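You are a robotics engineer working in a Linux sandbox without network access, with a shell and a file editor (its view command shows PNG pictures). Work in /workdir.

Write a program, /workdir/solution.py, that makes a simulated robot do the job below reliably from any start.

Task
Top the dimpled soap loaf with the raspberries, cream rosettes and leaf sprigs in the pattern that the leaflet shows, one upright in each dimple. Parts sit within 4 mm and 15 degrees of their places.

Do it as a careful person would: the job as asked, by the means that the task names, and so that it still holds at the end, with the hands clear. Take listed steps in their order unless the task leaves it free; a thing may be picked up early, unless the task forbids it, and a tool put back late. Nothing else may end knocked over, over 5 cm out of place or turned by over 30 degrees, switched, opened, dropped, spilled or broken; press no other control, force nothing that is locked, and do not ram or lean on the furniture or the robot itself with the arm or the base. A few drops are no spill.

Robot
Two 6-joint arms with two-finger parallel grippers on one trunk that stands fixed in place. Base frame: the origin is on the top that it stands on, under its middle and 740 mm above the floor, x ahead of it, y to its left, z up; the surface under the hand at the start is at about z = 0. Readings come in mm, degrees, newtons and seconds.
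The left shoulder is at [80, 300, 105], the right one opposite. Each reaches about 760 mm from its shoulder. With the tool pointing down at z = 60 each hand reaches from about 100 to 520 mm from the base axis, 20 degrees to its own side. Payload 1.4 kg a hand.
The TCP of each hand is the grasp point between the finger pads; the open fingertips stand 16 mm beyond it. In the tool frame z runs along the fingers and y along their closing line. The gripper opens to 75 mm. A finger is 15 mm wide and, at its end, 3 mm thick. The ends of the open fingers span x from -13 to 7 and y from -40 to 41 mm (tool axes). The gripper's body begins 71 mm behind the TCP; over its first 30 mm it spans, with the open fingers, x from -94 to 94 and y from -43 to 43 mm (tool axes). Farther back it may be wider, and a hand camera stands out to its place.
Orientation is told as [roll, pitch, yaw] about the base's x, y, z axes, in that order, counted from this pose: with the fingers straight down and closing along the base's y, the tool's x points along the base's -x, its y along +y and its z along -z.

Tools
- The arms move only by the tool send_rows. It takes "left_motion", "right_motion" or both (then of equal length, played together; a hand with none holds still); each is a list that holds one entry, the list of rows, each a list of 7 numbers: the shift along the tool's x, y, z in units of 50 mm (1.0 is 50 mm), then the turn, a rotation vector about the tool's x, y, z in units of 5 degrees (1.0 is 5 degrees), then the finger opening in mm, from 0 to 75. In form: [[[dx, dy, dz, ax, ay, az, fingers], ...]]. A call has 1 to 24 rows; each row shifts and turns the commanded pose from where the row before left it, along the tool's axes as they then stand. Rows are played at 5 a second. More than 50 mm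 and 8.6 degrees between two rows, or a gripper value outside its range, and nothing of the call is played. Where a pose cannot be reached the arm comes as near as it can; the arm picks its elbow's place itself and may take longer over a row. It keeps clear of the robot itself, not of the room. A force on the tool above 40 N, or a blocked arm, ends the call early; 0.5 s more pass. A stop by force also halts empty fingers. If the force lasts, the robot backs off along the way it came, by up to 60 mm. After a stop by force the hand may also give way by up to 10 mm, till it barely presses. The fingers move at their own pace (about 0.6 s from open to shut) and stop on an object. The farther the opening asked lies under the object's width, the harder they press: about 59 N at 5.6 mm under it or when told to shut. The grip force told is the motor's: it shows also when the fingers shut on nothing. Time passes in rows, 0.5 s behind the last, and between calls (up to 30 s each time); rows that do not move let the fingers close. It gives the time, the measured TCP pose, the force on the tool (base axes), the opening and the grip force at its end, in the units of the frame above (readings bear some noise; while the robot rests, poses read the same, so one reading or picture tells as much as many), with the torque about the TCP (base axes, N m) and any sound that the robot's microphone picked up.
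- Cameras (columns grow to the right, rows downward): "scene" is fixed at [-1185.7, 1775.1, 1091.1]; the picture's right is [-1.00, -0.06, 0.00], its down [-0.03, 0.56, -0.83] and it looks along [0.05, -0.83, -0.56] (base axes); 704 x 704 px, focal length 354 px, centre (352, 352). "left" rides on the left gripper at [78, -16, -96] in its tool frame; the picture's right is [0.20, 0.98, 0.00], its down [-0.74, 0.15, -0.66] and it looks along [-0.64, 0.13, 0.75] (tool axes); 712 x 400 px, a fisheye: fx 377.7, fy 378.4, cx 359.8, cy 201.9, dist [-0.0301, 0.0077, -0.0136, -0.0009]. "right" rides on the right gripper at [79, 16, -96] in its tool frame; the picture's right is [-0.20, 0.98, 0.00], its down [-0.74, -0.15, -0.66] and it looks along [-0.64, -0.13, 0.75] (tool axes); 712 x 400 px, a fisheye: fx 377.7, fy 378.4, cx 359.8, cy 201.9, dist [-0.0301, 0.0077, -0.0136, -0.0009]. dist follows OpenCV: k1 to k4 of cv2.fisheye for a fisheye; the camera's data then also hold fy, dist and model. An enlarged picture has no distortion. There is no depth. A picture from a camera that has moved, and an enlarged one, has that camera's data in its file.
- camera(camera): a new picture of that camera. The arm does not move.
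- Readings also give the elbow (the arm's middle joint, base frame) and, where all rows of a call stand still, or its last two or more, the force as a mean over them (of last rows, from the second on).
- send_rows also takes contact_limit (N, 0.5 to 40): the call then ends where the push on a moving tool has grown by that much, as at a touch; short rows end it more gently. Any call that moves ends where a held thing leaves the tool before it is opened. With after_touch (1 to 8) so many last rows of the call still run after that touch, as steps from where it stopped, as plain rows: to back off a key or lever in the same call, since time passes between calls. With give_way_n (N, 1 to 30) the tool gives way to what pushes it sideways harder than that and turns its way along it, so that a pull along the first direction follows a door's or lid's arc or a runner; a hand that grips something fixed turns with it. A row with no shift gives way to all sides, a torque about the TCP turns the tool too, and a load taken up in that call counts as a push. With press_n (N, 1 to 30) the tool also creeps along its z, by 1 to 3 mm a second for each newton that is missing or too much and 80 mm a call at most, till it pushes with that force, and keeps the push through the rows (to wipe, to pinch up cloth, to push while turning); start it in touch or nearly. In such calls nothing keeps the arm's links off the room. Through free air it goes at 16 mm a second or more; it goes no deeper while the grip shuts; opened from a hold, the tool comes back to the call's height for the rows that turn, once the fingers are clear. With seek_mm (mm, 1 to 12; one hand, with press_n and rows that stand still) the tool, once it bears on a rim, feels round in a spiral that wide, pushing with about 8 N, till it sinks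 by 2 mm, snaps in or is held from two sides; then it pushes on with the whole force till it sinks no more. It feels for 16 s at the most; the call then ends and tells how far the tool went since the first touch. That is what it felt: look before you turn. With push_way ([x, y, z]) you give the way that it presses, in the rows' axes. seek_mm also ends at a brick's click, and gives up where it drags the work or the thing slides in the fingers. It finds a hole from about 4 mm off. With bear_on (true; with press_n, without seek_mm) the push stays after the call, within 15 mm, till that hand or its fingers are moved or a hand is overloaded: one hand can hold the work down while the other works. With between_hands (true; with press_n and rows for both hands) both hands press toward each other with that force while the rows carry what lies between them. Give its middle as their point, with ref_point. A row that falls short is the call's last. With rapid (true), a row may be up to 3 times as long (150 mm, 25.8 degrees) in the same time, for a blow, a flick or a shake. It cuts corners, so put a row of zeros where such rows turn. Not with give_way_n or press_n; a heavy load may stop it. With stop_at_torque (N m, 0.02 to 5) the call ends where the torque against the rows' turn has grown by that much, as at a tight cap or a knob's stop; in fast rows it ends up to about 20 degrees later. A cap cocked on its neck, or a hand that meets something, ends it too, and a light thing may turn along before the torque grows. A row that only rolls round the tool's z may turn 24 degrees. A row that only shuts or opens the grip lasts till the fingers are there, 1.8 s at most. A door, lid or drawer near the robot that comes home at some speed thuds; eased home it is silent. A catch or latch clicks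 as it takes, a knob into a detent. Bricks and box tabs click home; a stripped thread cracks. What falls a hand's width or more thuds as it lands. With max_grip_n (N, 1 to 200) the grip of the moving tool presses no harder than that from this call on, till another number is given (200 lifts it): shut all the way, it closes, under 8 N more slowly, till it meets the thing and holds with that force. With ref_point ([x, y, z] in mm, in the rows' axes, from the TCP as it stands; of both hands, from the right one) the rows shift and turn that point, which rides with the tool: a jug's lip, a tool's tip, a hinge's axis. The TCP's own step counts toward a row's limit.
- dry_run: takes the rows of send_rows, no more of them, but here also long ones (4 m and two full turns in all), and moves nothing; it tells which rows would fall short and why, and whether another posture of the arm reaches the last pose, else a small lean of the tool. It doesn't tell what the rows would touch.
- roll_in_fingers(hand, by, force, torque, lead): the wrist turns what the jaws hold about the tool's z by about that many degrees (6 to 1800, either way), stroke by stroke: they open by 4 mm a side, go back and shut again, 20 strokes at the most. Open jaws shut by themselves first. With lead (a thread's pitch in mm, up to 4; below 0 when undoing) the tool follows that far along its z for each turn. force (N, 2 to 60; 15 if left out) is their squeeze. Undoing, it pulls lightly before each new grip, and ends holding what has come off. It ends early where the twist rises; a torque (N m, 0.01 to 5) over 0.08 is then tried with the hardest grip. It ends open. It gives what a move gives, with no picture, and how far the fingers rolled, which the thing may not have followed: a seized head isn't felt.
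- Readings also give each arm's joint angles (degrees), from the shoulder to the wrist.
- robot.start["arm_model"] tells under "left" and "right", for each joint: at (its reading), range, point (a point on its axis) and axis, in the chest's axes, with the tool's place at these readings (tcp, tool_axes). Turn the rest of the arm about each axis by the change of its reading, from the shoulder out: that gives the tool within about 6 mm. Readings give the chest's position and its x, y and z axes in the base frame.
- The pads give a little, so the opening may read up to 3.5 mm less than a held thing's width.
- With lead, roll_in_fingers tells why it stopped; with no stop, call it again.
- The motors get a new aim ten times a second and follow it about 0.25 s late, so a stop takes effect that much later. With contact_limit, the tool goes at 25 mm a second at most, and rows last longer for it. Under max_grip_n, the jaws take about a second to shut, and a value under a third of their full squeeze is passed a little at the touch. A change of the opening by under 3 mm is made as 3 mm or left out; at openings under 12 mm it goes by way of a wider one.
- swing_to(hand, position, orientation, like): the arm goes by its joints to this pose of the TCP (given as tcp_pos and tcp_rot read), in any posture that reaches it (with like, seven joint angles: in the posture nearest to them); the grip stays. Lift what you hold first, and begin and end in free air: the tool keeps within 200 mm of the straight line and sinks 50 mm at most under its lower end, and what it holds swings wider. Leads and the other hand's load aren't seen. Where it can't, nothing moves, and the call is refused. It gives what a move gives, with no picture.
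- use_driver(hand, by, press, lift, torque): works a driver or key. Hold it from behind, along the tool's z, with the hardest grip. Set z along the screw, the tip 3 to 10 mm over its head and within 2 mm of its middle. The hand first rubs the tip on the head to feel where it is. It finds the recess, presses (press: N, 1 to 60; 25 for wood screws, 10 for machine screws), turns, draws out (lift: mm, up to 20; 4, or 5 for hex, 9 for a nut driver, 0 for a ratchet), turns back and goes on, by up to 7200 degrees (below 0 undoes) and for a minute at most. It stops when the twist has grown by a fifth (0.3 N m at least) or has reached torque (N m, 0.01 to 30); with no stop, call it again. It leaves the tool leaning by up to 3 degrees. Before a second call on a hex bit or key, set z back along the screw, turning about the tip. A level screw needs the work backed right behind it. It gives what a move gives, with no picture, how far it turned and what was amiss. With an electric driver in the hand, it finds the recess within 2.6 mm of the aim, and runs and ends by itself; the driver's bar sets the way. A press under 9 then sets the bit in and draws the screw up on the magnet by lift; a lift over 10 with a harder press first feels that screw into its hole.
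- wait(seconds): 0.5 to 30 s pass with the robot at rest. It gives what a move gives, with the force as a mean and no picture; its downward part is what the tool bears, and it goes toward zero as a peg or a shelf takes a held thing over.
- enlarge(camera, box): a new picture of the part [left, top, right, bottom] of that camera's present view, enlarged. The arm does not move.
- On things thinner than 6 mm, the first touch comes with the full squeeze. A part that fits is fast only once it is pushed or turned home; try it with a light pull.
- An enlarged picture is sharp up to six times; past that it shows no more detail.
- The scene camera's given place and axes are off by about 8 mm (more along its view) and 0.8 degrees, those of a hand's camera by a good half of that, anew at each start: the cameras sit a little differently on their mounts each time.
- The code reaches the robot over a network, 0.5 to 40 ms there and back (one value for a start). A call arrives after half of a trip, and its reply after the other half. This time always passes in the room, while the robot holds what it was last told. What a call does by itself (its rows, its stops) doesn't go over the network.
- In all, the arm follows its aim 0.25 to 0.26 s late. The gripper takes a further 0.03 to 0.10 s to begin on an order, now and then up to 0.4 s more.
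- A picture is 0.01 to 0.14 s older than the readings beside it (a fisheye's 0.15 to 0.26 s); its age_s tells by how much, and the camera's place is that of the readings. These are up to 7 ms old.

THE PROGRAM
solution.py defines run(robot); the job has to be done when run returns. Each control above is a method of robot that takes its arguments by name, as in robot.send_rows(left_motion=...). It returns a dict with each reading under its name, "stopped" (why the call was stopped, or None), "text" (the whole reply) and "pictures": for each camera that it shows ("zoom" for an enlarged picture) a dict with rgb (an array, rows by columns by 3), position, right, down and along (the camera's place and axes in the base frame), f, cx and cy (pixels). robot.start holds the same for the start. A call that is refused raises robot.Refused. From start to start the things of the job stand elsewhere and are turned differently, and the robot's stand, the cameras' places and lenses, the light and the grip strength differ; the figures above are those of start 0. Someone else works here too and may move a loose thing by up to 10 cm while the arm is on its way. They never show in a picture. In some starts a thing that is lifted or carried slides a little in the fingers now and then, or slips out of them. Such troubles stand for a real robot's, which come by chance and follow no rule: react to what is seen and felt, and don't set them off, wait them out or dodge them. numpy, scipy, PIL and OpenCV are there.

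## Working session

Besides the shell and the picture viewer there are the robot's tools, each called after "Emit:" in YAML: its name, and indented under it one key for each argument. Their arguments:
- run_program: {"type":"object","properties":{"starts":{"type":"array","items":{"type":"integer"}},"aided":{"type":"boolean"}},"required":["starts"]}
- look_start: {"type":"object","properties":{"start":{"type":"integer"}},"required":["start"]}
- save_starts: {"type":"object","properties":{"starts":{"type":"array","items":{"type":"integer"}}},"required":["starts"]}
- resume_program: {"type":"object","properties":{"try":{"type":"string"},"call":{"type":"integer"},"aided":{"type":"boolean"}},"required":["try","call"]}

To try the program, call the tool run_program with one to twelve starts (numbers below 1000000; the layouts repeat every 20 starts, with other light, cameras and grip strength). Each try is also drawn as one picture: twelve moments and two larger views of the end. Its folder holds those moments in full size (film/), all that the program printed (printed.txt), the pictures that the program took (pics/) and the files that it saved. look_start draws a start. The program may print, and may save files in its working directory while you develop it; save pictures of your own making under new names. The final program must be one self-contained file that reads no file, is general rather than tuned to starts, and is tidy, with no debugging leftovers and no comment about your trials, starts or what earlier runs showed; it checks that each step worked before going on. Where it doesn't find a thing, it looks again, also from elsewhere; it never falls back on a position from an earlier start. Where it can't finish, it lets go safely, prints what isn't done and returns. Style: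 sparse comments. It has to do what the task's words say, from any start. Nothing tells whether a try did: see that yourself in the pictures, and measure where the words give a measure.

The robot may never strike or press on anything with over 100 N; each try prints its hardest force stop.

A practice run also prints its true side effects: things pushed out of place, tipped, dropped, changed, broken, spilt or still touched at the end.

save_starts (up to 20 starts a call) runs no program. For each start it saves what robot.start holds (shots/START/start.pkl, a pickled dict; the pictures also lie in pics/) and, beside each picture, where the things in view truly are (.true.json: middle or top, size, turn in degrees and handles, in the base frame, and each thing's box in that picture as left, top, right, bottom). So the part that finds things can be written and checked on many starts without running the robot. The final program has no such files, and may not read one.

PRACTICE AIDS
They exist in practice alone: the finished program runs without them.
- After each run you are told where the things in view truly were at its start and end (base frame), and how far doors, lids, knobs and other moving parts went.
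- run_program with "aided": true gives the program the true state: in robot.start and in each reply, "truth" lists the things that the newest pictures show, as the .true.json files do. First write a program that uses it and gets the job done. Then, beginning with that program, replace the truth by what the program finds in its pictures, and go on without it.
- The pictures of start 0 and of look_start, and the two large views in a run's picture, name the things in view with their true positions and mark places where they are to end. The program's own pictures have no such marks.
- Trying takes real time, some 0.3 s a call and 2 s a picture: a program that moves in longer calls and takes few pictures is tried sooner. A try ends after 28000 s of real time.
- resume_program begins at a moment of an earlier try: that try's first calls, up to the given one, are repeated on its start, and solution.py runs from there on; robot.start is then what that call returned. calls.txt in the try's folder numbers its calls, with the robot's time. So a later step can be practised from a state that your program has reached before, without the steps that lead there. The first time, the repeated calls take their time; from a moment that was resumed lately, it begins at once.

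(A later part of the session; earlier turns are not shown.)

```bash
cd /workdir/dev; cat p8_plan.py p9_job.py
```

```text
# ---------------------------------------------------------------- planning

GRASP_Z, WAIST_Z = (4.3, 5.3, 6.3), (7, 4.5, 8)
TILTS = np.array([-20, -10, 0, 10, 20, 28]) * DEG
TURNS = np.arange(-110, 111, 10) * DEG
LEAN = 10 * DEG
NO_WAY = -50

Step = namedtuple("Step", "hand part grasp grip goal")


def grip_with(kind, tilt):
    """A part's pose in a hand that holds it at this tilt."""
    return inv(grasp_pose((GRASP_Z[kind] + 2.5 * abs(np.sin(tilt))) * UP, 0, tilt))


def leaned(grip, lean):
    """What stands upright in the hand when a part at this grip leans ahead by this angle."""
    return pose(turn(1, -lean)[:3, :3] @ grip[:3, :3], grip[:3, 3])


def heading(T):
    return unit(-T[:3, 0] * (1, 1, 0))


def opening_for(part):
    return OPEN if upright(part.T) else AJAR


def best(ways):
    """Of (merit, way) pairs the best way, or None if none is possible."""
    return max([(NO_WAY, None), *ways], key=lambda way: way[0])[1]


class Planner(Watcher):
    def __init__(self, robot):
        super().__init__(robot)
        self.failed, self.redone = [], Counter()

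    def site(self, goal):
        """A goal is a dimple's number or the pose of a clearing."""
        return self.scene.seat(goal) if isinstance(goal, int) else goal

    def rate(self, hand, poses, middle, opening=OPEN):
        """The merit of each of these poses of the hand at a part with this middle."""
        merits, foot = np.full(len(poses), 2.0 * NO_WAY), middle - 10 * UP
        angles = hand.angles_for(np.array([raised(poses, dz) for dz in (0, 12, 40, max(45, 90 - foot[2]))]))
        slack = hand.slack(angles[:3]).min(0)
        reached = slack > 2
        if not reached.any():
            return merits
        G, angles = poses[reached], angles[:, reached]
        low = hand.slack(angles[3]) < 1
        angles[3, low] = angles[2, low]
        room = self.scene.gap(hand, angles, opening, middle, fine=True).min(0)
        eyes = (raised(G, 20) @ hand.camera.mount)[:, :3, 3]
        sight = foot + np.arange(15, 130, 8)[:, None, None] * unit(eyes - foot)
        past_parts, past_rest = self.scene.part_gap(sight, middle).min(0), self.scene.fixed_gap(sight + 6 * UP).min(0)
        view = 0.2 * np.minimum(np.minimum(past_parts, past_rest), 8) + 0.7 * np.clip(past_rest - 6, -15, 0)
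        stretch = 0.02 * max(norm(foot - hand.chain.base) - 350, 0)
        merit = np.minimum(room, 4) + view + 0.3 * np.minimum(slack[reached], 8) - 2 * low - stretch
        for F in self.failed:
            merit -= 3 * ((norm((G - F)[:, :3, 3]) < 12) & (norm((G - F)[:, :3, 1]) < 0.5))
        merits[reached] = np.where(room < 0, 2 * NO_WAY, merit)
        return merits

    def hold(self, hand, part, grip, lift=0):
        """The merit and the pose of the best way to hold a part where it is, so that it sits at grip in the hand."""
        foot = part.middle + (lift - 10) * UP
        out = foot - hand.chain.base
        G = shift(*foot) @ turn(2, np.arctan2(out[1], out[0]) + TURNS - np.arctan2(*heading(inv(grip))[1::-1])) @ inv(grip)
        merits = self.rate(hand, G, foot + 10 * UP, opening_for(part)) - 1.2 * np.abs(TURNS)
        if not upright(part.T):
            merits -= 6 * np.abs(G[:, :3, 1] @ part.T[:3, 2])
        return merits.max(), G[merits.argmax()]

    def setting(self, hand, goal, grip):
        """The merit, the hand's pose and the part's lean of the best way to set down a part that sits at grip.

        A part enters a dimple leaning; one that was picked up lying is let go as near upright as the hand allows.
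        """
        if isinstance(goal, int):
            leans, steepest = {LEAN: 0, -LEAN: 0.7}, np.cos(33 * DEG)
        else:
            steepest = np.cos(41 * DEG)
            leans = {0: 0} if -grip[2, 2] > steepest else {lean * DEG: abs(lean) / 5 - 5 for lean in (25, 30, 35, -25, -30, -35)}
        ways = [(2 * NO_WAY, None, 0)]
        for lean, cost in leans.items():
            if -leaned(grip, lean)[2, 2] > steepest:
                merit, G = self.hold(hand, Part(None, self.site(goal)), leaned(grip, lean), 13 * abs(np.sin(lean)))
                ways.append((merit - cost, G, lean))
        return max(ways, key=lambda way: way[0])

    def plan(self, parts, goal):
        """The best step that takes one of the parts to a goal with one hand, or None."""
        ways, most, step = [], NO_WAY, None
        for hand, tilt in product(self.hands, TILTS):
            grip = grip_with(parts[0].kind, tilt)
            merit = self.setting(hand, goal, grip)[0] - 0.1 * abs(tilt / DEG - 2)
            if merit > NO_WAY:
                ways.append((merit, hand, grip))
        for (k, part), (merit, hand, grip) in product(enumerate(parts), ways):
            if merit + 8 - k > most:
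                taking, grasp = self.hold(hand, part, grip)
                if merit + taking - k > most:
                    most, step = merit + taking - k, Step(hand, part, grasp, grip, goal)
        return step

    def righting_grasps(self, part):
        """Merit, hand and pose of each grasp on a lying part that slants enough to stand it up afterwards."""
        yaws, tilts = np.arctan2(*part.T[1::-1, 2]) + np.pi * np.array([0, 0, 1, 1]), np.array([-34, -28, 34, 40]) * DEG
        G = grasp_pose(apply(part.T, WAIST_Z[part.kind] * UP), yaws, tilts) @ shift(0, 0, 4)
        return [(merit, hand, grasp) for hand in self.hands
                for merit, grasp in zip(self.rate(hand, G, part.middle, AJAR), G) if merit > NO_WAY]

    def plan_righting(self, part):
        """A step that stands a lying part up on a clearing, or else lays it down where that can be done."""
        goals, grasps = self.clearings(part.middle), self.righting_grasps(part)
        for goal in goals:
            steps = [(merit, Step(hand, part, grasp, inv(grasp) @ part.T, goal)) for merit, hand, grasp in grasps]
            if step := best((merit + self.setting(step.hand, goal, step.grip)[0], step) for merit, step in steps):
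                return step
        for step in filter(None, (self.plan([part], goal) for goal in goals[::2])):
            laid = self.setting(step.hand, step.goal, step.grip)[1] @ inv(step.grasp) @ part.T
            if self.righting_grasps(Part(part.kind, laid)):
                return step
        return None

    def vacant(self, but=None):
        scene = self.scene
        others = [p.middle for p in scene.parts() if p is not but]
        return [i for i in range(len(DIMPLES)) if all(norm(scene.seat(i)[:3, 3] + 10 * UP - p) > 23 for p in others)]

    def clearings(self, near):
        """Free places, first those near a point and those on a tray, whose outline guides the hand."""
        scene = self.scene
        spots = grid(np.arange(130, 451, 40), np.arange(-380, 381, 40), [0])
        free = (scene.fixed_gap(spots + 70 * UP) > 58) & (scene.part_gap(spots + 10 * UP) > 39)
        for tray in (tray for tray in scene.trays if not tray.lost):
            outside = box_gap(apply(inv(tray.T), spots), tray.half, 99)
            free &= np.abs(outside) > 30
            spots[outside < 0, 2] = TRAY_Z
        return [shift(*spot) for spot in sorted(spots[free], key=lambda spot: norm(spot - near) - 200 * (spot[2] > 0))]

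    def rescues(self, stray):
        """Steps that deal with a stray part on the loaf, or else make room round it.

        One that may stand crooked goes by way of level ground, where it settles upright.
        """
        scene, clearings = self.scene, self.clearings(stray.middle)[:24]
        if upright(stray.T):
            goals = sorted((i for i in self.vacant(stray) if scene.pattern[i] == stray.kind),
                           key=lambda i: norm(scene.seat(i)[:3, 3] - stray.middle))
            yield from (self.plan([stray], goal) for goal in (clearings + goals if stray.examined else goals + clearings))
        else:
            yield self.plan_righting(stray)
        for part in sorted(scene.seated(), key=lambda p: norm(p.middle - stray.middle)):
            if norm(part.middle - stray.middle) < 48 and self.redone[part.dimple] < 2:
                yield from (self.plan([part], goal) for goal in clearings)

    def steps(self):
        """The steps that might come next, by urgency; those that can't be done are None.

        Stray parts on the loaf come first, then the low kinds before the tall ones.
        A dimple beyond a hand's reach is served by way of another place.
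        """
        scene = self.scene
        for part in scene.loose:
            if part.on_loaf:
                yield from self.rescues(part)
        for kind in (RASPBERRY, ROSETTE, LEAF):
            parts = sorted((p for p in scene.loose if p.kind == kind), key=lambda p: min(norm(p.middle - h.chain.base) for h in self.hands))
            standing = [p for p in parts if upright(p.T)]
            goals = [i for i in self.vacant() if scene.pattern[i] == kind and standing]
            for goal in sorted(goals, key=lambda i: -norm(scene.seat(i)[:3, 3] - standing[-1].middle)):
                yield self.plan(standing, goal)
                for via in sorted(self.vacant(), key=lambda i: abs(scene.seat(i)[1, 3]))[:3] + self.clearings((200, 0, 0))[:24]:
                    if self.plan([Part(kind, self.site(via))], goal):
                        yield self.plan(standing, via)
            yield from (self.plan_righting(p) for p in parts if p not in standing and not p.on_loaf)

    def choose(self):
        return next(filter(None, self.steps()), None)


# ---------------------------------------------------------------- the job

# By kind: what a seated part's height, tilt and offset seem to add up to.
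USUAL_MISFIT = 1.6, 1.0, 0.6


class Job(Planner):
    def __init__(self, robot):
        super().__init__(robot)
        self.passed, self.taken, self.stalls = set(), None, 0

    def disturb(self, X):
        """What is near the fingers' work has to be inspected anew."""
        self.passed = {i for i in self.passed if norm(self.scene.seat(i)[:3, 3] - X) > 55}

    def unseat(self, part):
        self.redone[part.dimple] += 1
        self.scene.topped.remove(part.dimple)
        self.scene.loose.append(part)
        part.dimple = None

    def approach(self, hand, part, grasp):
        """Brings the open fingers down to just above a part, following where it is seen. Returns the grasp there."""
        scene, kind, planned, opening = self.scene, part.kind, part.middle, opening_for(part)
        self.employ(hand)
        hand.opening = hand.opening if self.rise(hand) else opening
        self.travel(hand, self.above(hand, grasp))
        if hand.opening != opening:
            hand.grip(opening)
        for height, allowed, least in ((36, 2.7, 0), (24, 1.3, (0.8, 0.45, 0)[min(part.examined, 2)])):
            picture = self.look(hand, planned)
            self.note_parts(hand, picture)
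            T, share = self.locate(picture, part)
            if share > 0.55:
                part.T = T
            if part not in scene.loose or part.kind != kind or norm(part.middle - planned) > 12 or share < least:
                part.suspect = share < least
                raise Mishap(f"a {NAMES[kind]} doesn't look as expected")
            G = shift(*(part.middle - planned)) @ grasp
            if scene.gap(hand, hand.angles_for(np.array([G, raised(G, 20)])), opening, part.middle, fine=True).min() < -1.5:
                raise Mishap(f"there is no room round a {NAMES[kind]}")
            hand.reach(raised(G, height), allowed, 3, 3)
        return G

    def pick(self, hand, part, grasp, grip):
        if part.dimple is not None:
            self.unseat(part)
        self.failed.append(grasp)
        G, standing, middle = self.approach(hand, part, grasp), upright(part.T), part.middle
        self.disturb(middle)
        part.suspect = True
        for attempt in range(3):
            if attempt:
                hand.grip(OPEN)
            self.taken = shift(*(part.middle - middle)) @ G
            hand.reach(self.taken, 1.3, 1.0, 3)
            hand.grip(0)
            if not 12 < hand.width < (30 if part.examined else 22):
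                raise Mishap(f"the fingers missed a {NAMES[part.kind]}")
            if not standing:
                break
            self.measure_grip(hand, part)
            grip = inv(hand.pose) @ part.T
            if (hand.pose - G)[2, 3] < 2 and abs((part.middle - hand.pose[:3, 3]) @ heading(G)) < 4.5:
                break
        self.failed.pop()
        self.scene.loose.remove(part)
        hand.held = Part(part.kind, grip, not standing)
        hand.move(raised(hand.pose, 28), pace=15)

    def measure_grip(self, hand, part):
        """Sees where the closing fingers have pushed a part to, while it is still on its floor."""
        grip = inv(hand.pose) @ part.T
        grip[1, 3] = 0
        picture = self.look(hand, part.middle)
        part.T = shift(*(hand.pose @ grip)[:2, 3], part.T[2, 3]) @ turn(2, stand_of(hand.pose)[2])
        guesses = [shift(*x * heading(hand.pose)) @ part.T for x in (-5, 0, 5)]
        fit = best_fit([self.view(picture, part.middle)], part.kind, guesses, (3, 0.2, 0.01), (0.05, 0, 0.05))
        if fit is not None and fit.score() > 0.33:
            part.T = fit.T

    def check_grip(self, hand, picture):
        """Sees whether the held part has slid between the fingers."""
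        held, ahead = hand.held, heading(picture.hand)
        T = picture.hand @ held.T
        guesses = [shift(*way) @ T for way in (0 * UP, -3 * UP, -6 * UP, 3 * ahead, 6 * ahead)]
        fit = best_fit([(picture, picture.free())], held.kind, guesses, (0.3, 0.3, 0.3), (0, 0.08, 0.1, 0.08, 0.1))
        if fit is not None and norm((fit.T - T)[:3, 3]) > 1.5:
            held.T = inv(picture.hand) @ fit.T

    def carry(self, hand, goal):
        """Brings the held part over its goal, or else over another free place.

        Returns that place, the part's pose relative to it, and its lean.
        """
        scene, held = self.scene, hand.held
        for _ in range(5):
            self.find_loaf()
            dimples = [] if held.suspect else sorted(self.vacant(), key=lambda i: scene.pattern[i] != held.kind)
            for goal in [goal] * (goal is not None) + dimples + self.clearings(hand.pose[:3, 3]):
                merit, G, lean = self.setting(hand, goal, held.T)
                if merit > NO_WAY:
                    break
            else:
                raise Mishap(f"there is no place for a {NAMES[held.kind]}")
            stand, turned = scene.loaf.stand, inv(self.site(goal)) @ G @ held.T
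            self.employ(hand)
            self.failed.append(G)
            self.travel(hand, self.above(hand, G))
            picture = self.look(hand, G[:3, 3])
            if hand.width < 12:
                raise Mishap(f"a {NAMES[held.kind]} slipped out")
            scene.loaf.lost = isinstance(goal, int) and scene.loaf not in picture.shows
            if not scene.loaf.lost and scene.loaf.stand == stand:
                self.failed.pop()
                return goal, turned, lean
        raise Mishap("the loaf can't be made out from above the dimple")

    def lower(self, hand, G, lean):
        """Dips the lowest edge of the leaning part into a dimple and brings it to the wall, so that the rest can follow.

        Returns whether the hand got down all the way.
        """
        way = np.sign(lean) * heading(G)
        hand.reach(shift(*5.2 * UP - 2.3 * way) @ G, 0.8, 1.3, 5)
        hand.move(shift(*1.5 * UP - 1.3 * way) @ G, pace=8, learn=0)
        hand.reach(shift(*2.7 * way) @ G, 1.2, 1.0, 2)
        return (hand.pose - G)[2, 3] < 1.8

    def place(self, hand, goal):
        scene, held = self.scene, hand.held
        goal, turned, lean = self.carry(hand, goal)
        stand, in_dimple = scene.loaf.stand, isinstance(goal, int)
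        for _ in range(2):
            hand.reach(raised(self.site(goal) @ turned @ inv(held.T), 12), 1.5, 2, 2)
            picture = self.look(hand, self.site(goal)[:3, 3])
            if scene.loaf.stand != stand:
                raise Mishap("the loaf has moved")
            if not held.suspect:
                self.check_grip(hand, picture)
            part = Part(held.kind, self.site(goal), held.suspect)
            self.disturb(part.middle)
            G = part.T @ turned @ inv(held.T)
            if not in_dimple:
                hand.reach(G, 2, 1, 3)
                break
            if self.lower(hand, G, lean):
                break
        hand.grip(hand.width + (14 if held.suspect else 7))
        hand.held = None
        if in_dimple and scene.pattern[goal] == part.kind:
            scene.topped.add(goal)
        else:
            scene.loose.append(part)
        hand.move(raised(hand.pose, 32), pace=15)
        if self.locate(self.look(hand, part.middle), part)[1] < 0.55:
            if part in scene.loose:
                part.suspect = True
            else:
                self.inspect([goal])

    def misfit(self, pictures, part):
        """By how much a part's height, tilt and offset from its seat exceed the usual in these pictures."""
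        views = [self.view(picture, part.middle) for picture in pictures if norm(picture.eye[:3, 3] - part.middle) < 260]
        fit = fit_part(views, part.kind, part.T, (3, 3, 2), 0.2, (4, 3, 2.5, 2.5, 2.5))
        if fit is None or fit.share() < 0.7:
            return np.inf
        off = apply(fit.T, 10 * UP) - part.middle
        return off[2] + 0.07 * norm(fit.T[:2, 2]) / DEG + 0.5 * norm(off[:2]) - USUAL_MISFIT[part.kind]

    def picture_dimples(self, dimples):
        """Pictures of these dimples from several sides, set by where they show the loaf."""
        loaf, wanted, views = self.scene.loaf, np.ones(len(dimples)), []
        near = np.exp(-(norm(DIMPLES[dimples, None] - DIMPLES[dimples]) / 60) ** 2)
        for k in range(14):
            spots = apply(loaf.T, DIMPLES[dimples])
            _, picture = self.survey(spots, wanted, 170, side_view(k), variety=0.4, at=spots[np.argmax(near @ wanted)])
            if loaf in picture.shows:
                views.append((picture, inv(loaf.T) @ picture.hand))
            if len(views) > 3 and wanted.max() < 0.01:
                break
        if len(views) < 2:
            loaf.lost = True
            raise Mishap("the loaf can't be inspected")
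        for picture, seen_from in views:
            picture.put(loaf.T @ seen_from)
        return [picture for picture, _ in views]

    def inspect(self, dimples):
        """Compares the parts in these dimples with the others.

        One that stands out gets a look of its own, and counts as loose again if it still does.
        """
        pictures = self.picture_dimples(dimples)
        misfits = {part.dimple: self.misfit(pictures, part) for part in self.scene.seated()}
        common = np.median([0, 0] + [misfit for misfit in misfits.values() if misfit < 3])
        for i in dimples:
            if misfits[i] - common < 1.2:
                self.passed.add(i)
            elif len(dimples) > 1:
                self.inspect([i])
            elif self.redone[i] < 3:
                self.unseat(Part(self.scene.pattern[i], self.scene.seat(i), True, i))
            else:
                print(f"the {NAMES[self.scene.pattern[i]]} in dimple {i + 1} may not sit right")
                self.passed.add(i)

    def recover(self):
        """After a mishap: notes where a part was lost or missed, and opens empty fingers."""
        self.wary = True
        for hand in self.hands:
            if hand.held is not None:
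                hand.grip(0)
            if hand.opening == 0 and (hand.held is None or hand.width < 12):
                hand.held = None
                self.note_loss(hand.pose[:3, 3])
                self.passed.clear()
                hand.grip(max(hand.width + 5, OPEN))

    def prepare(self):
        """Makes sure that the cameras and arms are measured, and the loaf and the pattern known."""
        for hand in self.hands:
            if not hand.ready:
                self.get_ready(hand)
        self.find_loaf()
        for hand in self.hands:
            self.calibrate(hand)
        self.find_leaflet()

    def advance(self):
        """Does the next thing that is needed; False once there is none."""
        scene, step = self.scene, None
        for hand in self.hands:
            if hand.held is not None:
                self.place(hand, None)
        self.prepare()
        if len(scene.topped) < len(DIMPLES):
            self.find_trays()
            self.examine_suspects()
            if not self.searched:
                self.find_parts(6, self.loss)
                self.searched = True
            step = self.choose()
        if step is None and self.missing():
            self.find_parts(8)
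            self.find_parts(4, self.loss)
            step = self.choose()
        if step is not None:
            self.pick(*step[:4])
            self.place(step.hand, step.goal)
            self.stalls = 0
        elif scene.topped - self.passed:
            self.inspect(sorted(scene.topped - self.passed))
        elif len(scene.topped) < len(DIMPLES) and self.stalls < 3:
            self.stalls += 1
            for part in scene.loose:
                part.suspect = True
            raise Mishap("no part can be brought to its dimple")
        else:
            return False
        return True

    def finish(self):
        """Puts back what a hand still holds, parks the arms and tells what isn't done."""
        scene = self.scene
        for hand in self.hands:
            if hand.held is not None:
                with suppress(Mishap):
                    hand.move(*self.rise(hand), hand.angles_for(self.above(hand, self.taken)), self.taken, pace=20)
                with suppress(Mishap):
                    hand.held = None
                    hand.grip(OPEN)
                    hand.move(raised(hand.pose, 32), pace=15)
        for hand in self.hands:
            with suppress(Mishap):
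                self.park(hand)
        for state, dimples in ("topped", set(range(len(DIMPLES))) - scene.topped), ("inspected", scene.topped - self.passed):
            if dimples:
                print(f"Not {state}: dimples", ", ".join(str(i + 1) for i in sorted(dimples)))

    def work(self):
        for hand in self.hands:
            with suppress(Mishap):
                self.draw_back(hand)
        mishaps = 0
        for _ in range(90):
            try:
                if mishaps:
                    self.recover()
                if not self.advance():
                    break
                mishaps = 0
            except Mishap as mishap:
                print(mishap)
                mishaps += 1
                if mishaps == 8:
                    break
        self.finish()


def run(robot):
    Job(robot).work()
```

```bash
cd /workdir/dev; cat p6_hand.py; cat hooks.py rec.py | head -150
```

```text
# ---------------------------------------------------------------- moving a hand

FRICTION = np.array([0.15, 0.25, 0.25, 0.2, 0.22, 0.15]) * DEG
GRIP_N = 4


class Mishap(Exception):
    """A step did not go as planned; the job looks again and goes on."""


def eased(length):
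    """Fractions of a way that is so many full rows long, with a soft start and a softer end."""
    n = 2
    while True:
        k = np.arange(n)
        speed = np.minimum(np.minimum((k + 1) / 2.5, ((n - k) / 4) ** 1.7), 1)
        if speed.sum() >= length:
            return np.cumsum(speed) / speed.sum()
        n += 1


class Hand:
    def __init__(self, robot, side, pair):
        self.robot, self.side, self.pair = robot, side, pair
        self.sign = 1 if side == "left" else -1
        self.chain = Chain(robot.start, side)
        self.errors, self.tip, self.sightings = USUAL_ERRORS, np.eye(4), 0
        self.play, self.bias = np.zeros(6), np.zeros(6)
        self.read(robot.start)
        self.command, self.opening = self.q, min(self.width, 75)
        self.camera = Camera(robot.start["pictures"][side], self.chain.fk(self.q))
        self.home = self.chain.ik(grasp_pose(self.chain.base + (150, 100 * self.sign, 145), 25 * DEG * self.sign, 14 * DEG))
        self.ready, self.held = False, None

    def read(self, reply):
        R = Rotation.from_euler("xyz", reply[self.side + "_tcp_rot"], degrees=True).as_matrix()
        self.q = self.chain.ik(pose(R, reply[self.side + "_tcp_pos"]) @ DOWN @ TIP)
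        self.width = reply[self.side + "_grip_width"]

    def offset(self, q, play=0):
        """True joint angles less their readings."""
        return self.errors[0] + self.errors[1] * self.chain.gravity(q) + self.errors[2] * play

    @property
    def angles(self):
        return self.q + self.offset(self.q, self.play)

    @property
    def pose(self):
        return self.chain.fk(self.angles) @ self.tip

    def angles_for(self, T):
        return self.chain.ik(T @ inv(self.tip))

    def slack(self, angles):
        return self.chain.slack(angles - self.offset(self.q))

    def send(self, path, **options):
        """Plays commanded joint angles, a row for each."""
        poses = self.chain.fk(np.r_[[self.command], path]) @ inv(TIP)
        steps = untwist(inv(poses[:-1]) @ poses[1:]) / np.repeat([50, 5 * DEG], 3)
        rows = np.c_[steps, np.full(len(steps), self.opening)].tolist()
        for i in range(0, len(rows), 24):
            before = self.q
            try:
                reply = self.robot.send_rows(**{self.side + "_motion": [rows[i:i + 24]]}, **options)
            except self.robot.Refused as refusal:
                raise Mishap(f"a move of the {self.side} hand was refused: {refusal}")
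            for hand in self.pair:
                hand.read(reply)
            self.play = np.clip(self.play + (self.q - before) / (0.15 * DEG), -1, 1)
            self.command = path[min(i + 24, len(rows)) - 1]
            if reply["stopped"]:
                for hand in self.pair:
                    hand.command = hand.q
                raise Mishap(f"the {self.side} hand was stopped: {reply['stopped']}")
            if "out of reach" in reply["text"]:
                self.command = self.q
                raise Mishap(f"the {self.side} arm can't follow its path")

    def move(self, *goals, pace=40, learn=0.3):
        """Goes to true joint angles by the joints, or to a true pose in a straight line.

        The command leads each joint by its friction and by what it has lately fallen short.
        """
        path, command, angles, play, sure = [], self.command, self.angles, self.play, np.zeros(6)
        for goal in goals:
            there = self.angles_for(goal) if goal.ndim == 2 else goal
            if self.slack(there) < -4:
                raise Mishap(f"a pose is out of the {self.side} arm's reach")
            step, angles = there - angles, there
            way = np.sign(step) * (np.abs(step) > 0.06 * DEG)
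            play = np.where(way, way, play)
            sure = np.where(np.abs(step) > 0.6 * DEG, way, sure)
            target = there - self.offset(there - self.offset(there), play)
            start, command = command, target + FRICTION * way - self.bias
            fine = np.linspace(start, command, 41)
            if goal.ndim == 2:
                poses = self.chain.fk(fine)
                poses[:, :3, 3] = np.linspace(poses[0, :3, 3], poses[-1, :3, 3], 41)
                fine = self.chain.ik(poses)
            poses = self.chain.fk(fine) @ inv(TIP)
            steps = untwist(inv(poses[:-1]) @ poses[1:])
            size = np.maximum.reduce([norm(steps[:, :3]), norm(steps[:, 3:]) * 310, np.abs(np.diff(fine, axis=0)).max(1) * 280])
            run = np.r_[0, np.cumsum(size + 1e-9)]
            path += list(np.transpose([np.interp(eased(run[-1] / pace) * run[-1], run, column) for column in fine.T]))
        self.send(np.array(path))
        self.play = np.where(sure, sure, self.play)
        miss = untwist(inv(self.chain.fk(target)) @ self.chain.fk(self.q))
        if norm(miss[:3]) > 14 or norm(miss[3:]) > 4 * DEG:
            self.command = self.q if goals[-1].ndim == 1 else self.command
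            raise Mishap(f"the {self.side} arm fell short")
        self.bias -= learn * np.clip(target - self.q, -0.5 * DEG, 0.5 * DEG)

    def reach(self, T, across, height=1.5, tries=4):
        """Goes straight to a pose, and again till it is within these distances of it."""
        for _ in range(tries):
            self.move(T, pace=15, learn=0.4)
            miss = (self.pose - T)[:3, 3]
            if norm(miss[:2]) < across and abs(miss[2]) < height:
                return

    def grip(self, opening):
        self.opening = float(opening)
        self.send(np.tile(self.command, (5, 1)), max_grip_n=GRIP_N)

    def look(self):
        rgb = self.robot.camera(camera=self.side)["pictures"][self.side]["rgb"]
        return Picture(self.camera, rgb, self.width, self.pose)

    def balls(self, angles):
        """Spheres round the hand and the arm: centres and radii. The hand's come first."""
        F = self.chain.frames(angles)
        hand = np.array([(x, y, -99, r) for x, r in ((-74, 33), (-42, 28), (-10, 28)) for y in (-24, 24)]
                        + [(86, -16 * self.sign, -119, 26), (40, -8 * self.sign, -130, 16), (-44, 0, -135, 42)])
        P, T = F[..., :3, 3], F[..., 6, :, :] @ self.tip
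        centres = [hand[:, :3] @ np.swapaxes(T[..., :3, :3], -1, -2) + T[..., None, :3, 3],
                   P[..., 4:5, :] + 45 * F[..., 3:4, :3, 0], P[..., 4:5, :]]
        centres += [P[..., j:j + 1, :] + np.linspace(0, 0.8, 5)[:, None] * (P[..., j - 1:j, :] - P[..., j:j + 1, :]) for j in (3, 2)]
        return np.concatenate(centres + [P[..., 1:2, :]], -2), np.r_[hand[:, 3], 46, 42, [44] * 10, 55]


# ---------------------------------------------------------------- what stands on the table

class Part:
    """A topping at pose T. A suspect one may lie on its side or be gone; examining it tells."""

    def __init__(self, kind, T, suspect=False, dimple=None):
        self.kind, self.T, self.suspect, self.dimple, self.examined = kind, T, suspect, dimple, 0

    @property
    def middle(self):
        return apply(self.T, 10 * UP)

    @property
    def on_loaf(self):
        return self.T[2, 3] > 60

    def body(self):
        return apply(self.T, (SHAPES[self.kind] - 9 * UP) * 1.12 + 9 * UP)


def box_gap(X, half, top):
    out = np.concatenate([np.abs(X[..., :2]) - half, X[..., 2:] - top], -1)
    return norm(np.maximum(out, 0)) + np.minimum(out.max(-1), 0)


class Scene:
    def __init__(self, hands):
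        self.hands = hands
        self.loaf, self.card = Loaf(), Landmark()
        self.trays = [Tray((85, 85), (0.01, 0.03)), Tray((85, 105), (-0.16, -0.08))]
        self.pattern, self.topped, self.loose = None, set(), []

    def seat(self, dimple):
        return self.loaf.T @ shift(*DIMPLES[dimple] - DIMPLE_DEPTH * UP)

    def seated(self):
        return [Part(self.pattern[i], self.seat(i), dimple=i) for i in sorted(self.topped)]

    def parts(self):
        return self.loose + self.seated()

    def floor(self, X):
        """The height on which a part stands that has its middle over X."""
        if self.loaf.under(X):
            off = norm((apply(inv(self.loaf.T), X) - DIMPLES)[:, :2]).min()
            return np.interp(off, (2, 7), (SOAP_Z - DIMPLE_DEPTH, SOAP_Z))
        return TRAY_Z if any(tray.under(X) for tray in self.trays) else 0.0

    def fixed_gap(self, X, sink=0):
        """Distance from the robot's feet and mast, the trays' rims, the mould, the leaflet and the wall.

        The table and the soap count as lower by sink.
        """
        gaps = [X[..., 2] - TRAY_Z + sink, norm(X[..., :2]) - 50]
        gaps += [box_gap(X - hand.chain.base, half, top) for hand in self.hands for half, top in (((42, 105), 25), ((45, 45), 80))]
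        for tray in (tray for tray in self.trays if not tray.lost):
            L = apply(inv(tray.T), X)
            gaps.append(np.maximum(box_gap(L, tray.half, TRAY_RIM_Z - 2), (tray.half - 6 - np.abs(L[..., :2])).min(-1)))
        if self.loaf.lost:
            gaps.append(X[..., 2] - 110)
        else:
            L = apply(inv(self.loaf.T), X)
            cavity = (INNER - np.abs(L[..., :2])).min(-1)
            gaps += [box_gap(L, OUTER, SOAP_Z - sink), np.maximum(box_gap(L, OUTER, RIM_Z), cavity)]
            gaps.append(np.maximum(norm(np.abs(L[..., :2]) - STARS[3, :2]) - 10, L[..., 2] - 88))
        if self.card.lost:
            gaps += [365 - X[..., 0], np.maximum(535 - np.abs(X[..., :2]) @ (0.72, 0.69), 250 - X[..., 2])]
        else:
            C = apply(inv(self.card.T), X)
            face = C[..., 2] * np.cos(CARD_SLOPE) - C[..., 1] * np.sin(CARD_SLOPE)
            gaps.append(np.maximum(box_gap(C - (0, 95, 0), (215, 100), 265), face) - 10)
            gaps += [200 - C[..., 1], np.maximum(130 - C[..., 1], 285 - C[..., 2])]
        return np.minimum.reduce(gaps)

    def part_gap(self, X, skip=None):
        gap = np.full(X.shape[:-1], 99.0)
        low, high = X.reshape(-1, 3).min(0) - 40, X.reshape(-1, 3).max(0) + 40
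        for part in self.parts():
            if np.all((low < part.middle) & (part.middle < high)) and (skip is None or norm(part.middle - skip) > 12):
                d = X - part.middle
                size = 10.5 if upright(part.T) else 14
                gap = np.minimum(gap, np.maximum(norm(d[..., :2]) - size, d[..., 2] + 10 - HEIGHTS[part.kind]))
        return gap

    def gap(self, hand, angles, opening=None, skip=None, fine=False):
        """The least room round the arm in each posture.

        A fine check is for work close to a surface, with the other arm at home.
        """
        centres, radii = hand.balls(angles)
        heights = -np.r_[0:33:4, 38:93:6] if fine else FINGER[:, 0]
        corners = finger_corners(hand.opening if opening is None else opening, heights)
        points = np.r_[corners.reshape(-1, 3), corners[:, 0].mean(1), corners[:, :, ::3].mean(2).reshape(-1, 3)]
        if hand.held is not None and not fine:
            points = np.r_[points, apply(hand.held.T, SHAPES[hand.held.kind][::5])]
        T = hand.chain.fk(angles) @ hand.tip
        X = np.concatenate([points @ np.swapaxes(T[..., :3, :3], -1, -2) + T[..., None, :3, 3], centres[..., :-4, :]], -2)
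        r = np.r_[np.clip(-points[:, 2] / 8 - 3, 0, 4), radii[:-4]]
        gaps = [(np.minimum(self.fixed_gap(X, 8 * fine), self.part_gap(X, skip)) - r).min(-1)]
        other, = (h for h in self.hands if h is not hand)
        posture = other.home if fine else other.angles
        mine = np.concatenate([centres, T[..., None, :3, 3] - 30 * T[..., None, :3, 2]], -2), np.r_[radii, 45]
        theirs = np.r_[other.balls(posture)[0], apply(other.chain.fk(posture), [-30 * UP])], mine[1] + 15
        own = (X[..., :len(points) + 9, :], r[:len(points) + 9]), (centres[..., -5:, :], radii[-5:] - 10)
        for (A, a), (B, b) in own, (mine, theirs):
            gaps.append((norm(A[..., None, :] - B[..., None, :, :]) - a[:, None] - b).min((-1, -2)))
        return np.minimum.reduce(gaps)

    def robot_bodies(self, hand):
        """Convex bodies round the robot and round what the hand holds, but not round that hand."""
        out = [grid((-45, 45), (-45, 45), (0, 60))] + [h.chain.base + grid((-42, 42), (-105, 105), (0, 25)) for h in self.hands]
        cube = grid((-0.8, 0.8), (-0.8, 0.8), (-0.8, 0.8))
        for h in self.hands:
            centres, radii = h.balls(h.angles)
            out += [c + r * cube for c, r in list(zip(centres, radii))[-6 if h is hand else 0:]]
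        if hand.held is not None:
            out.append(Part(hand.held.kind, hand.pose @ hand.held.T).body())
        return out

    def tall_bodies(self):
        """Convex bodies round the leaflet, the loaf and the parts on it."""
        out = [] if self.card.lost else [apply(self.card.T, CARD)]
        return out if self.loaf.lost else out + [self.loaf.body()] + [part.body() for part in self.parts() if part.on_loaf]


# ---- development only: what the job saw and did
import builtins as _b
REC = [None]
def _wrap(owner, name, after):
    old = owner[name] if isinstance(owner, dict) else getattr(owner, name)
    def new(*a, **k):
        r = old(*a, **k); after(r, *a, **k); return r
    if isinstance(owner, dict): owner[name] = new
    else: setattr(owner, name, new)
def _enter(owner, name, before):
    old = getattr(owner, name)
    def new(*a, **k):
        before(*a, **k); return old(*a, **k)
    setattr(owner, name, new)
def _stack():
    import sys; f = sys._getframe(); out = []
    while f:
        n = f.f_code.co_name
        if n not in ('new', '_stack', '<lambda>', 'run', 'work', '<module>') and n[0] != '_' and f.f_globals is globals(): out.append(n)
        f = f.f_back
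    return '<'.join(out)
JOB = [None]
def _scene():
    s = JOB[0].scene
    return dict(loaf=s.loaf.T, card=s.card.T, trays=[t.T for t in s.trays], topped={i: s.pattern[i] for i in s.topped}, pattern=s.pattern, loose=[(p.kind, p.T) for p in s.loose], stands=len(JOB[0].calibration.stands))
def _looked(p, hand):
    p.index = len(LOG) - 1
    note('look', side=hand.side, pose=p.hand, q=hand.q, play=hand.play, w=hand.width, mount=hand.camera.mount, cast=hand.camera.cast.copy(), errors=hand.errors,
         held=None if hand.held is None else (hand.held.kind, hand.held.T), scene=_scene(), where=_stack(), others=[(h.side, h.angles) for h in JOB[0].hands])
def _name(m):
    s = JOB[0].scene
    return 'loaf' if m is s.loaf else 'card' if m is s.card else 'tray%d' % s.trays.index(m)
def _added(ok, c, h, p, m, T, info, new=False):
    note('add', ok=ok, name=_name(m), new=new, misfit=c.misfit, T=m.T, fit=T, info=info, hand=p.hand, model=h.chain.fk(h.angles) @ twist(h.errors[3]), sighting=c.sightings[-1][1:] if ok else None)
    if new and ok and len(c.stands) > len(c.landmarks): print('new stand', _name(m), stand_of(m.T).round(1))
_enter(Job, 'work', lambda j: JOB.__setitem__(0, j))
_wrap(Hand, 'look', _looked)
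_wrap(Calibration, 'add', _added)
_wrap(Watcher, 'look', lambda p, j, h, *a, **k: note('looked', hand=p.hand, shows=[_name(m) for m in p.shows], scene=_scene()))
_wrap(Hand, 'move', lambda r, h, *g, **k: note('move', side=h.side, goal=g[-1], pose=h.pose, q=h.q, cmd=h.command, bias=h.bias.copy(), where=_stack()))
_wrap(Hand, 'grip', lambda r, h, w: note('grip', side=h.side, to=w, w=h.width, pose=h.pose, where=_stack()))
_wrap(globals(), 'fit_part', lambda r, v, kind, guess, *a, **k: not v or 'note_parts' in _stack() or 'examine' in _stack() or note('part', pic=v[0][0].index, kind=kind, guess=guess, eye=v[0][0].eye, T=r and r.T, share=r and r.share(), n=r and len(r.found), where=_stack()))
_enter(Job, 'pick', lambda j, h, part, g, grip: note('pick', side=h.side, kind=part.kind, T=part.T.copy(), grasp=g, grip=grip))
_enter(Watcher, 'examine', lambda j, part: note('examine', kind=part.kind, T=part.T.copy()))
_wrap(Watcher, 'examine', lambda r, j, part: note('examined', kind=part.kind, T=part.T.copy(), kept=part in j.scene.loose))
_wrap(Watcher, 'forget', lambda r, j, part: note('forgot', kind=part.kind, T=part.T.copy(), where=_stack()))
_wrap(Job, 'misfit', lambda r, j, P, part: note('misfit', dimple=part.dimple, value=r, loaf=j.scene.loaf.T, kind=part.kind, pics=[(p.index, p.hand) for p in P]))
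_enter(Job, 'inspect', lambda j, d: note('inspect', dimples=list(d)))
_enter(Job, 'unseat', lambda j, part: print('unseat', part.dimple, 'RWL'[part.kind], 'suspect' * part.suspect))
_enter(Job, 'place', lambda j, h, d, *a: note('place', side=h.side, kind=h.held.kind, dimple=d, grip=h.held.T))
_wrap(Job, 'carry', lambda r, j, h, g: note('carried', goal=r[0], site=j.site(r[0])))
_wrap(Job, 'lower', lambda r, j, h, G, *a: note('lowered', ok=r, G=G, lean=a[0], pose=h.pose, held=h.held.T))
def print(*a, **k):
    note('print', text=' '.join(map(str, a))); _b.print('[%d]' % sum(e[0] not in ('note', 'start') for e in LOG), *a, **k)


# ---- development only: records every call
import pickle as _pk, time as _time, traceback as _tb
LOG = []
def note(tag, **kw): LOG.append(('note', tag, kw))
class Recorder:
    def __init__(s, robot):
        s._r = robot; s.start = robot.start; s.Refused = robot.Refused; s.n = 0; s.truth = robot.start.get('truth')
        LOG.append(('start', {}, s._pack(robot.start)))
    def _pack(s, r):
        d = {k: v for k, v in r.items() if k != 'pictures'}; d['pictures'] = {}
        for c, p in r.get('pictures', {}).items():
            p = dict(p); p['png'] = cv2.imencode('.png', p.pop('rgb'), [cv2.IMWRITE_PNG_COMPRESSION, 1])[1].tobytes(); d['pictures'][c] = p
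        return d
    def __getattr__(s, name):
        def call(**kw):
            r = getattr(s._r, name)(**kw); s.n += 1
            if r.get('truth'): s.truth = r['truth']
            LOG.append((name, kw, s._pack(r)))
            return r
        return call
_run = run
def run(robot):
    t0 = _time.time()
    try: _run(Recorder(robot))
    except Exception: _tb.print_exc(file=__import__('sys').stdout)
    finally:
        _pk.dump(LOG, open('log.pkl', 'wb')); print('real %.0f s, cpu %.0f s, %d entries' % (_time.time() - t0, _time.process_time(), len(LOG)))
```

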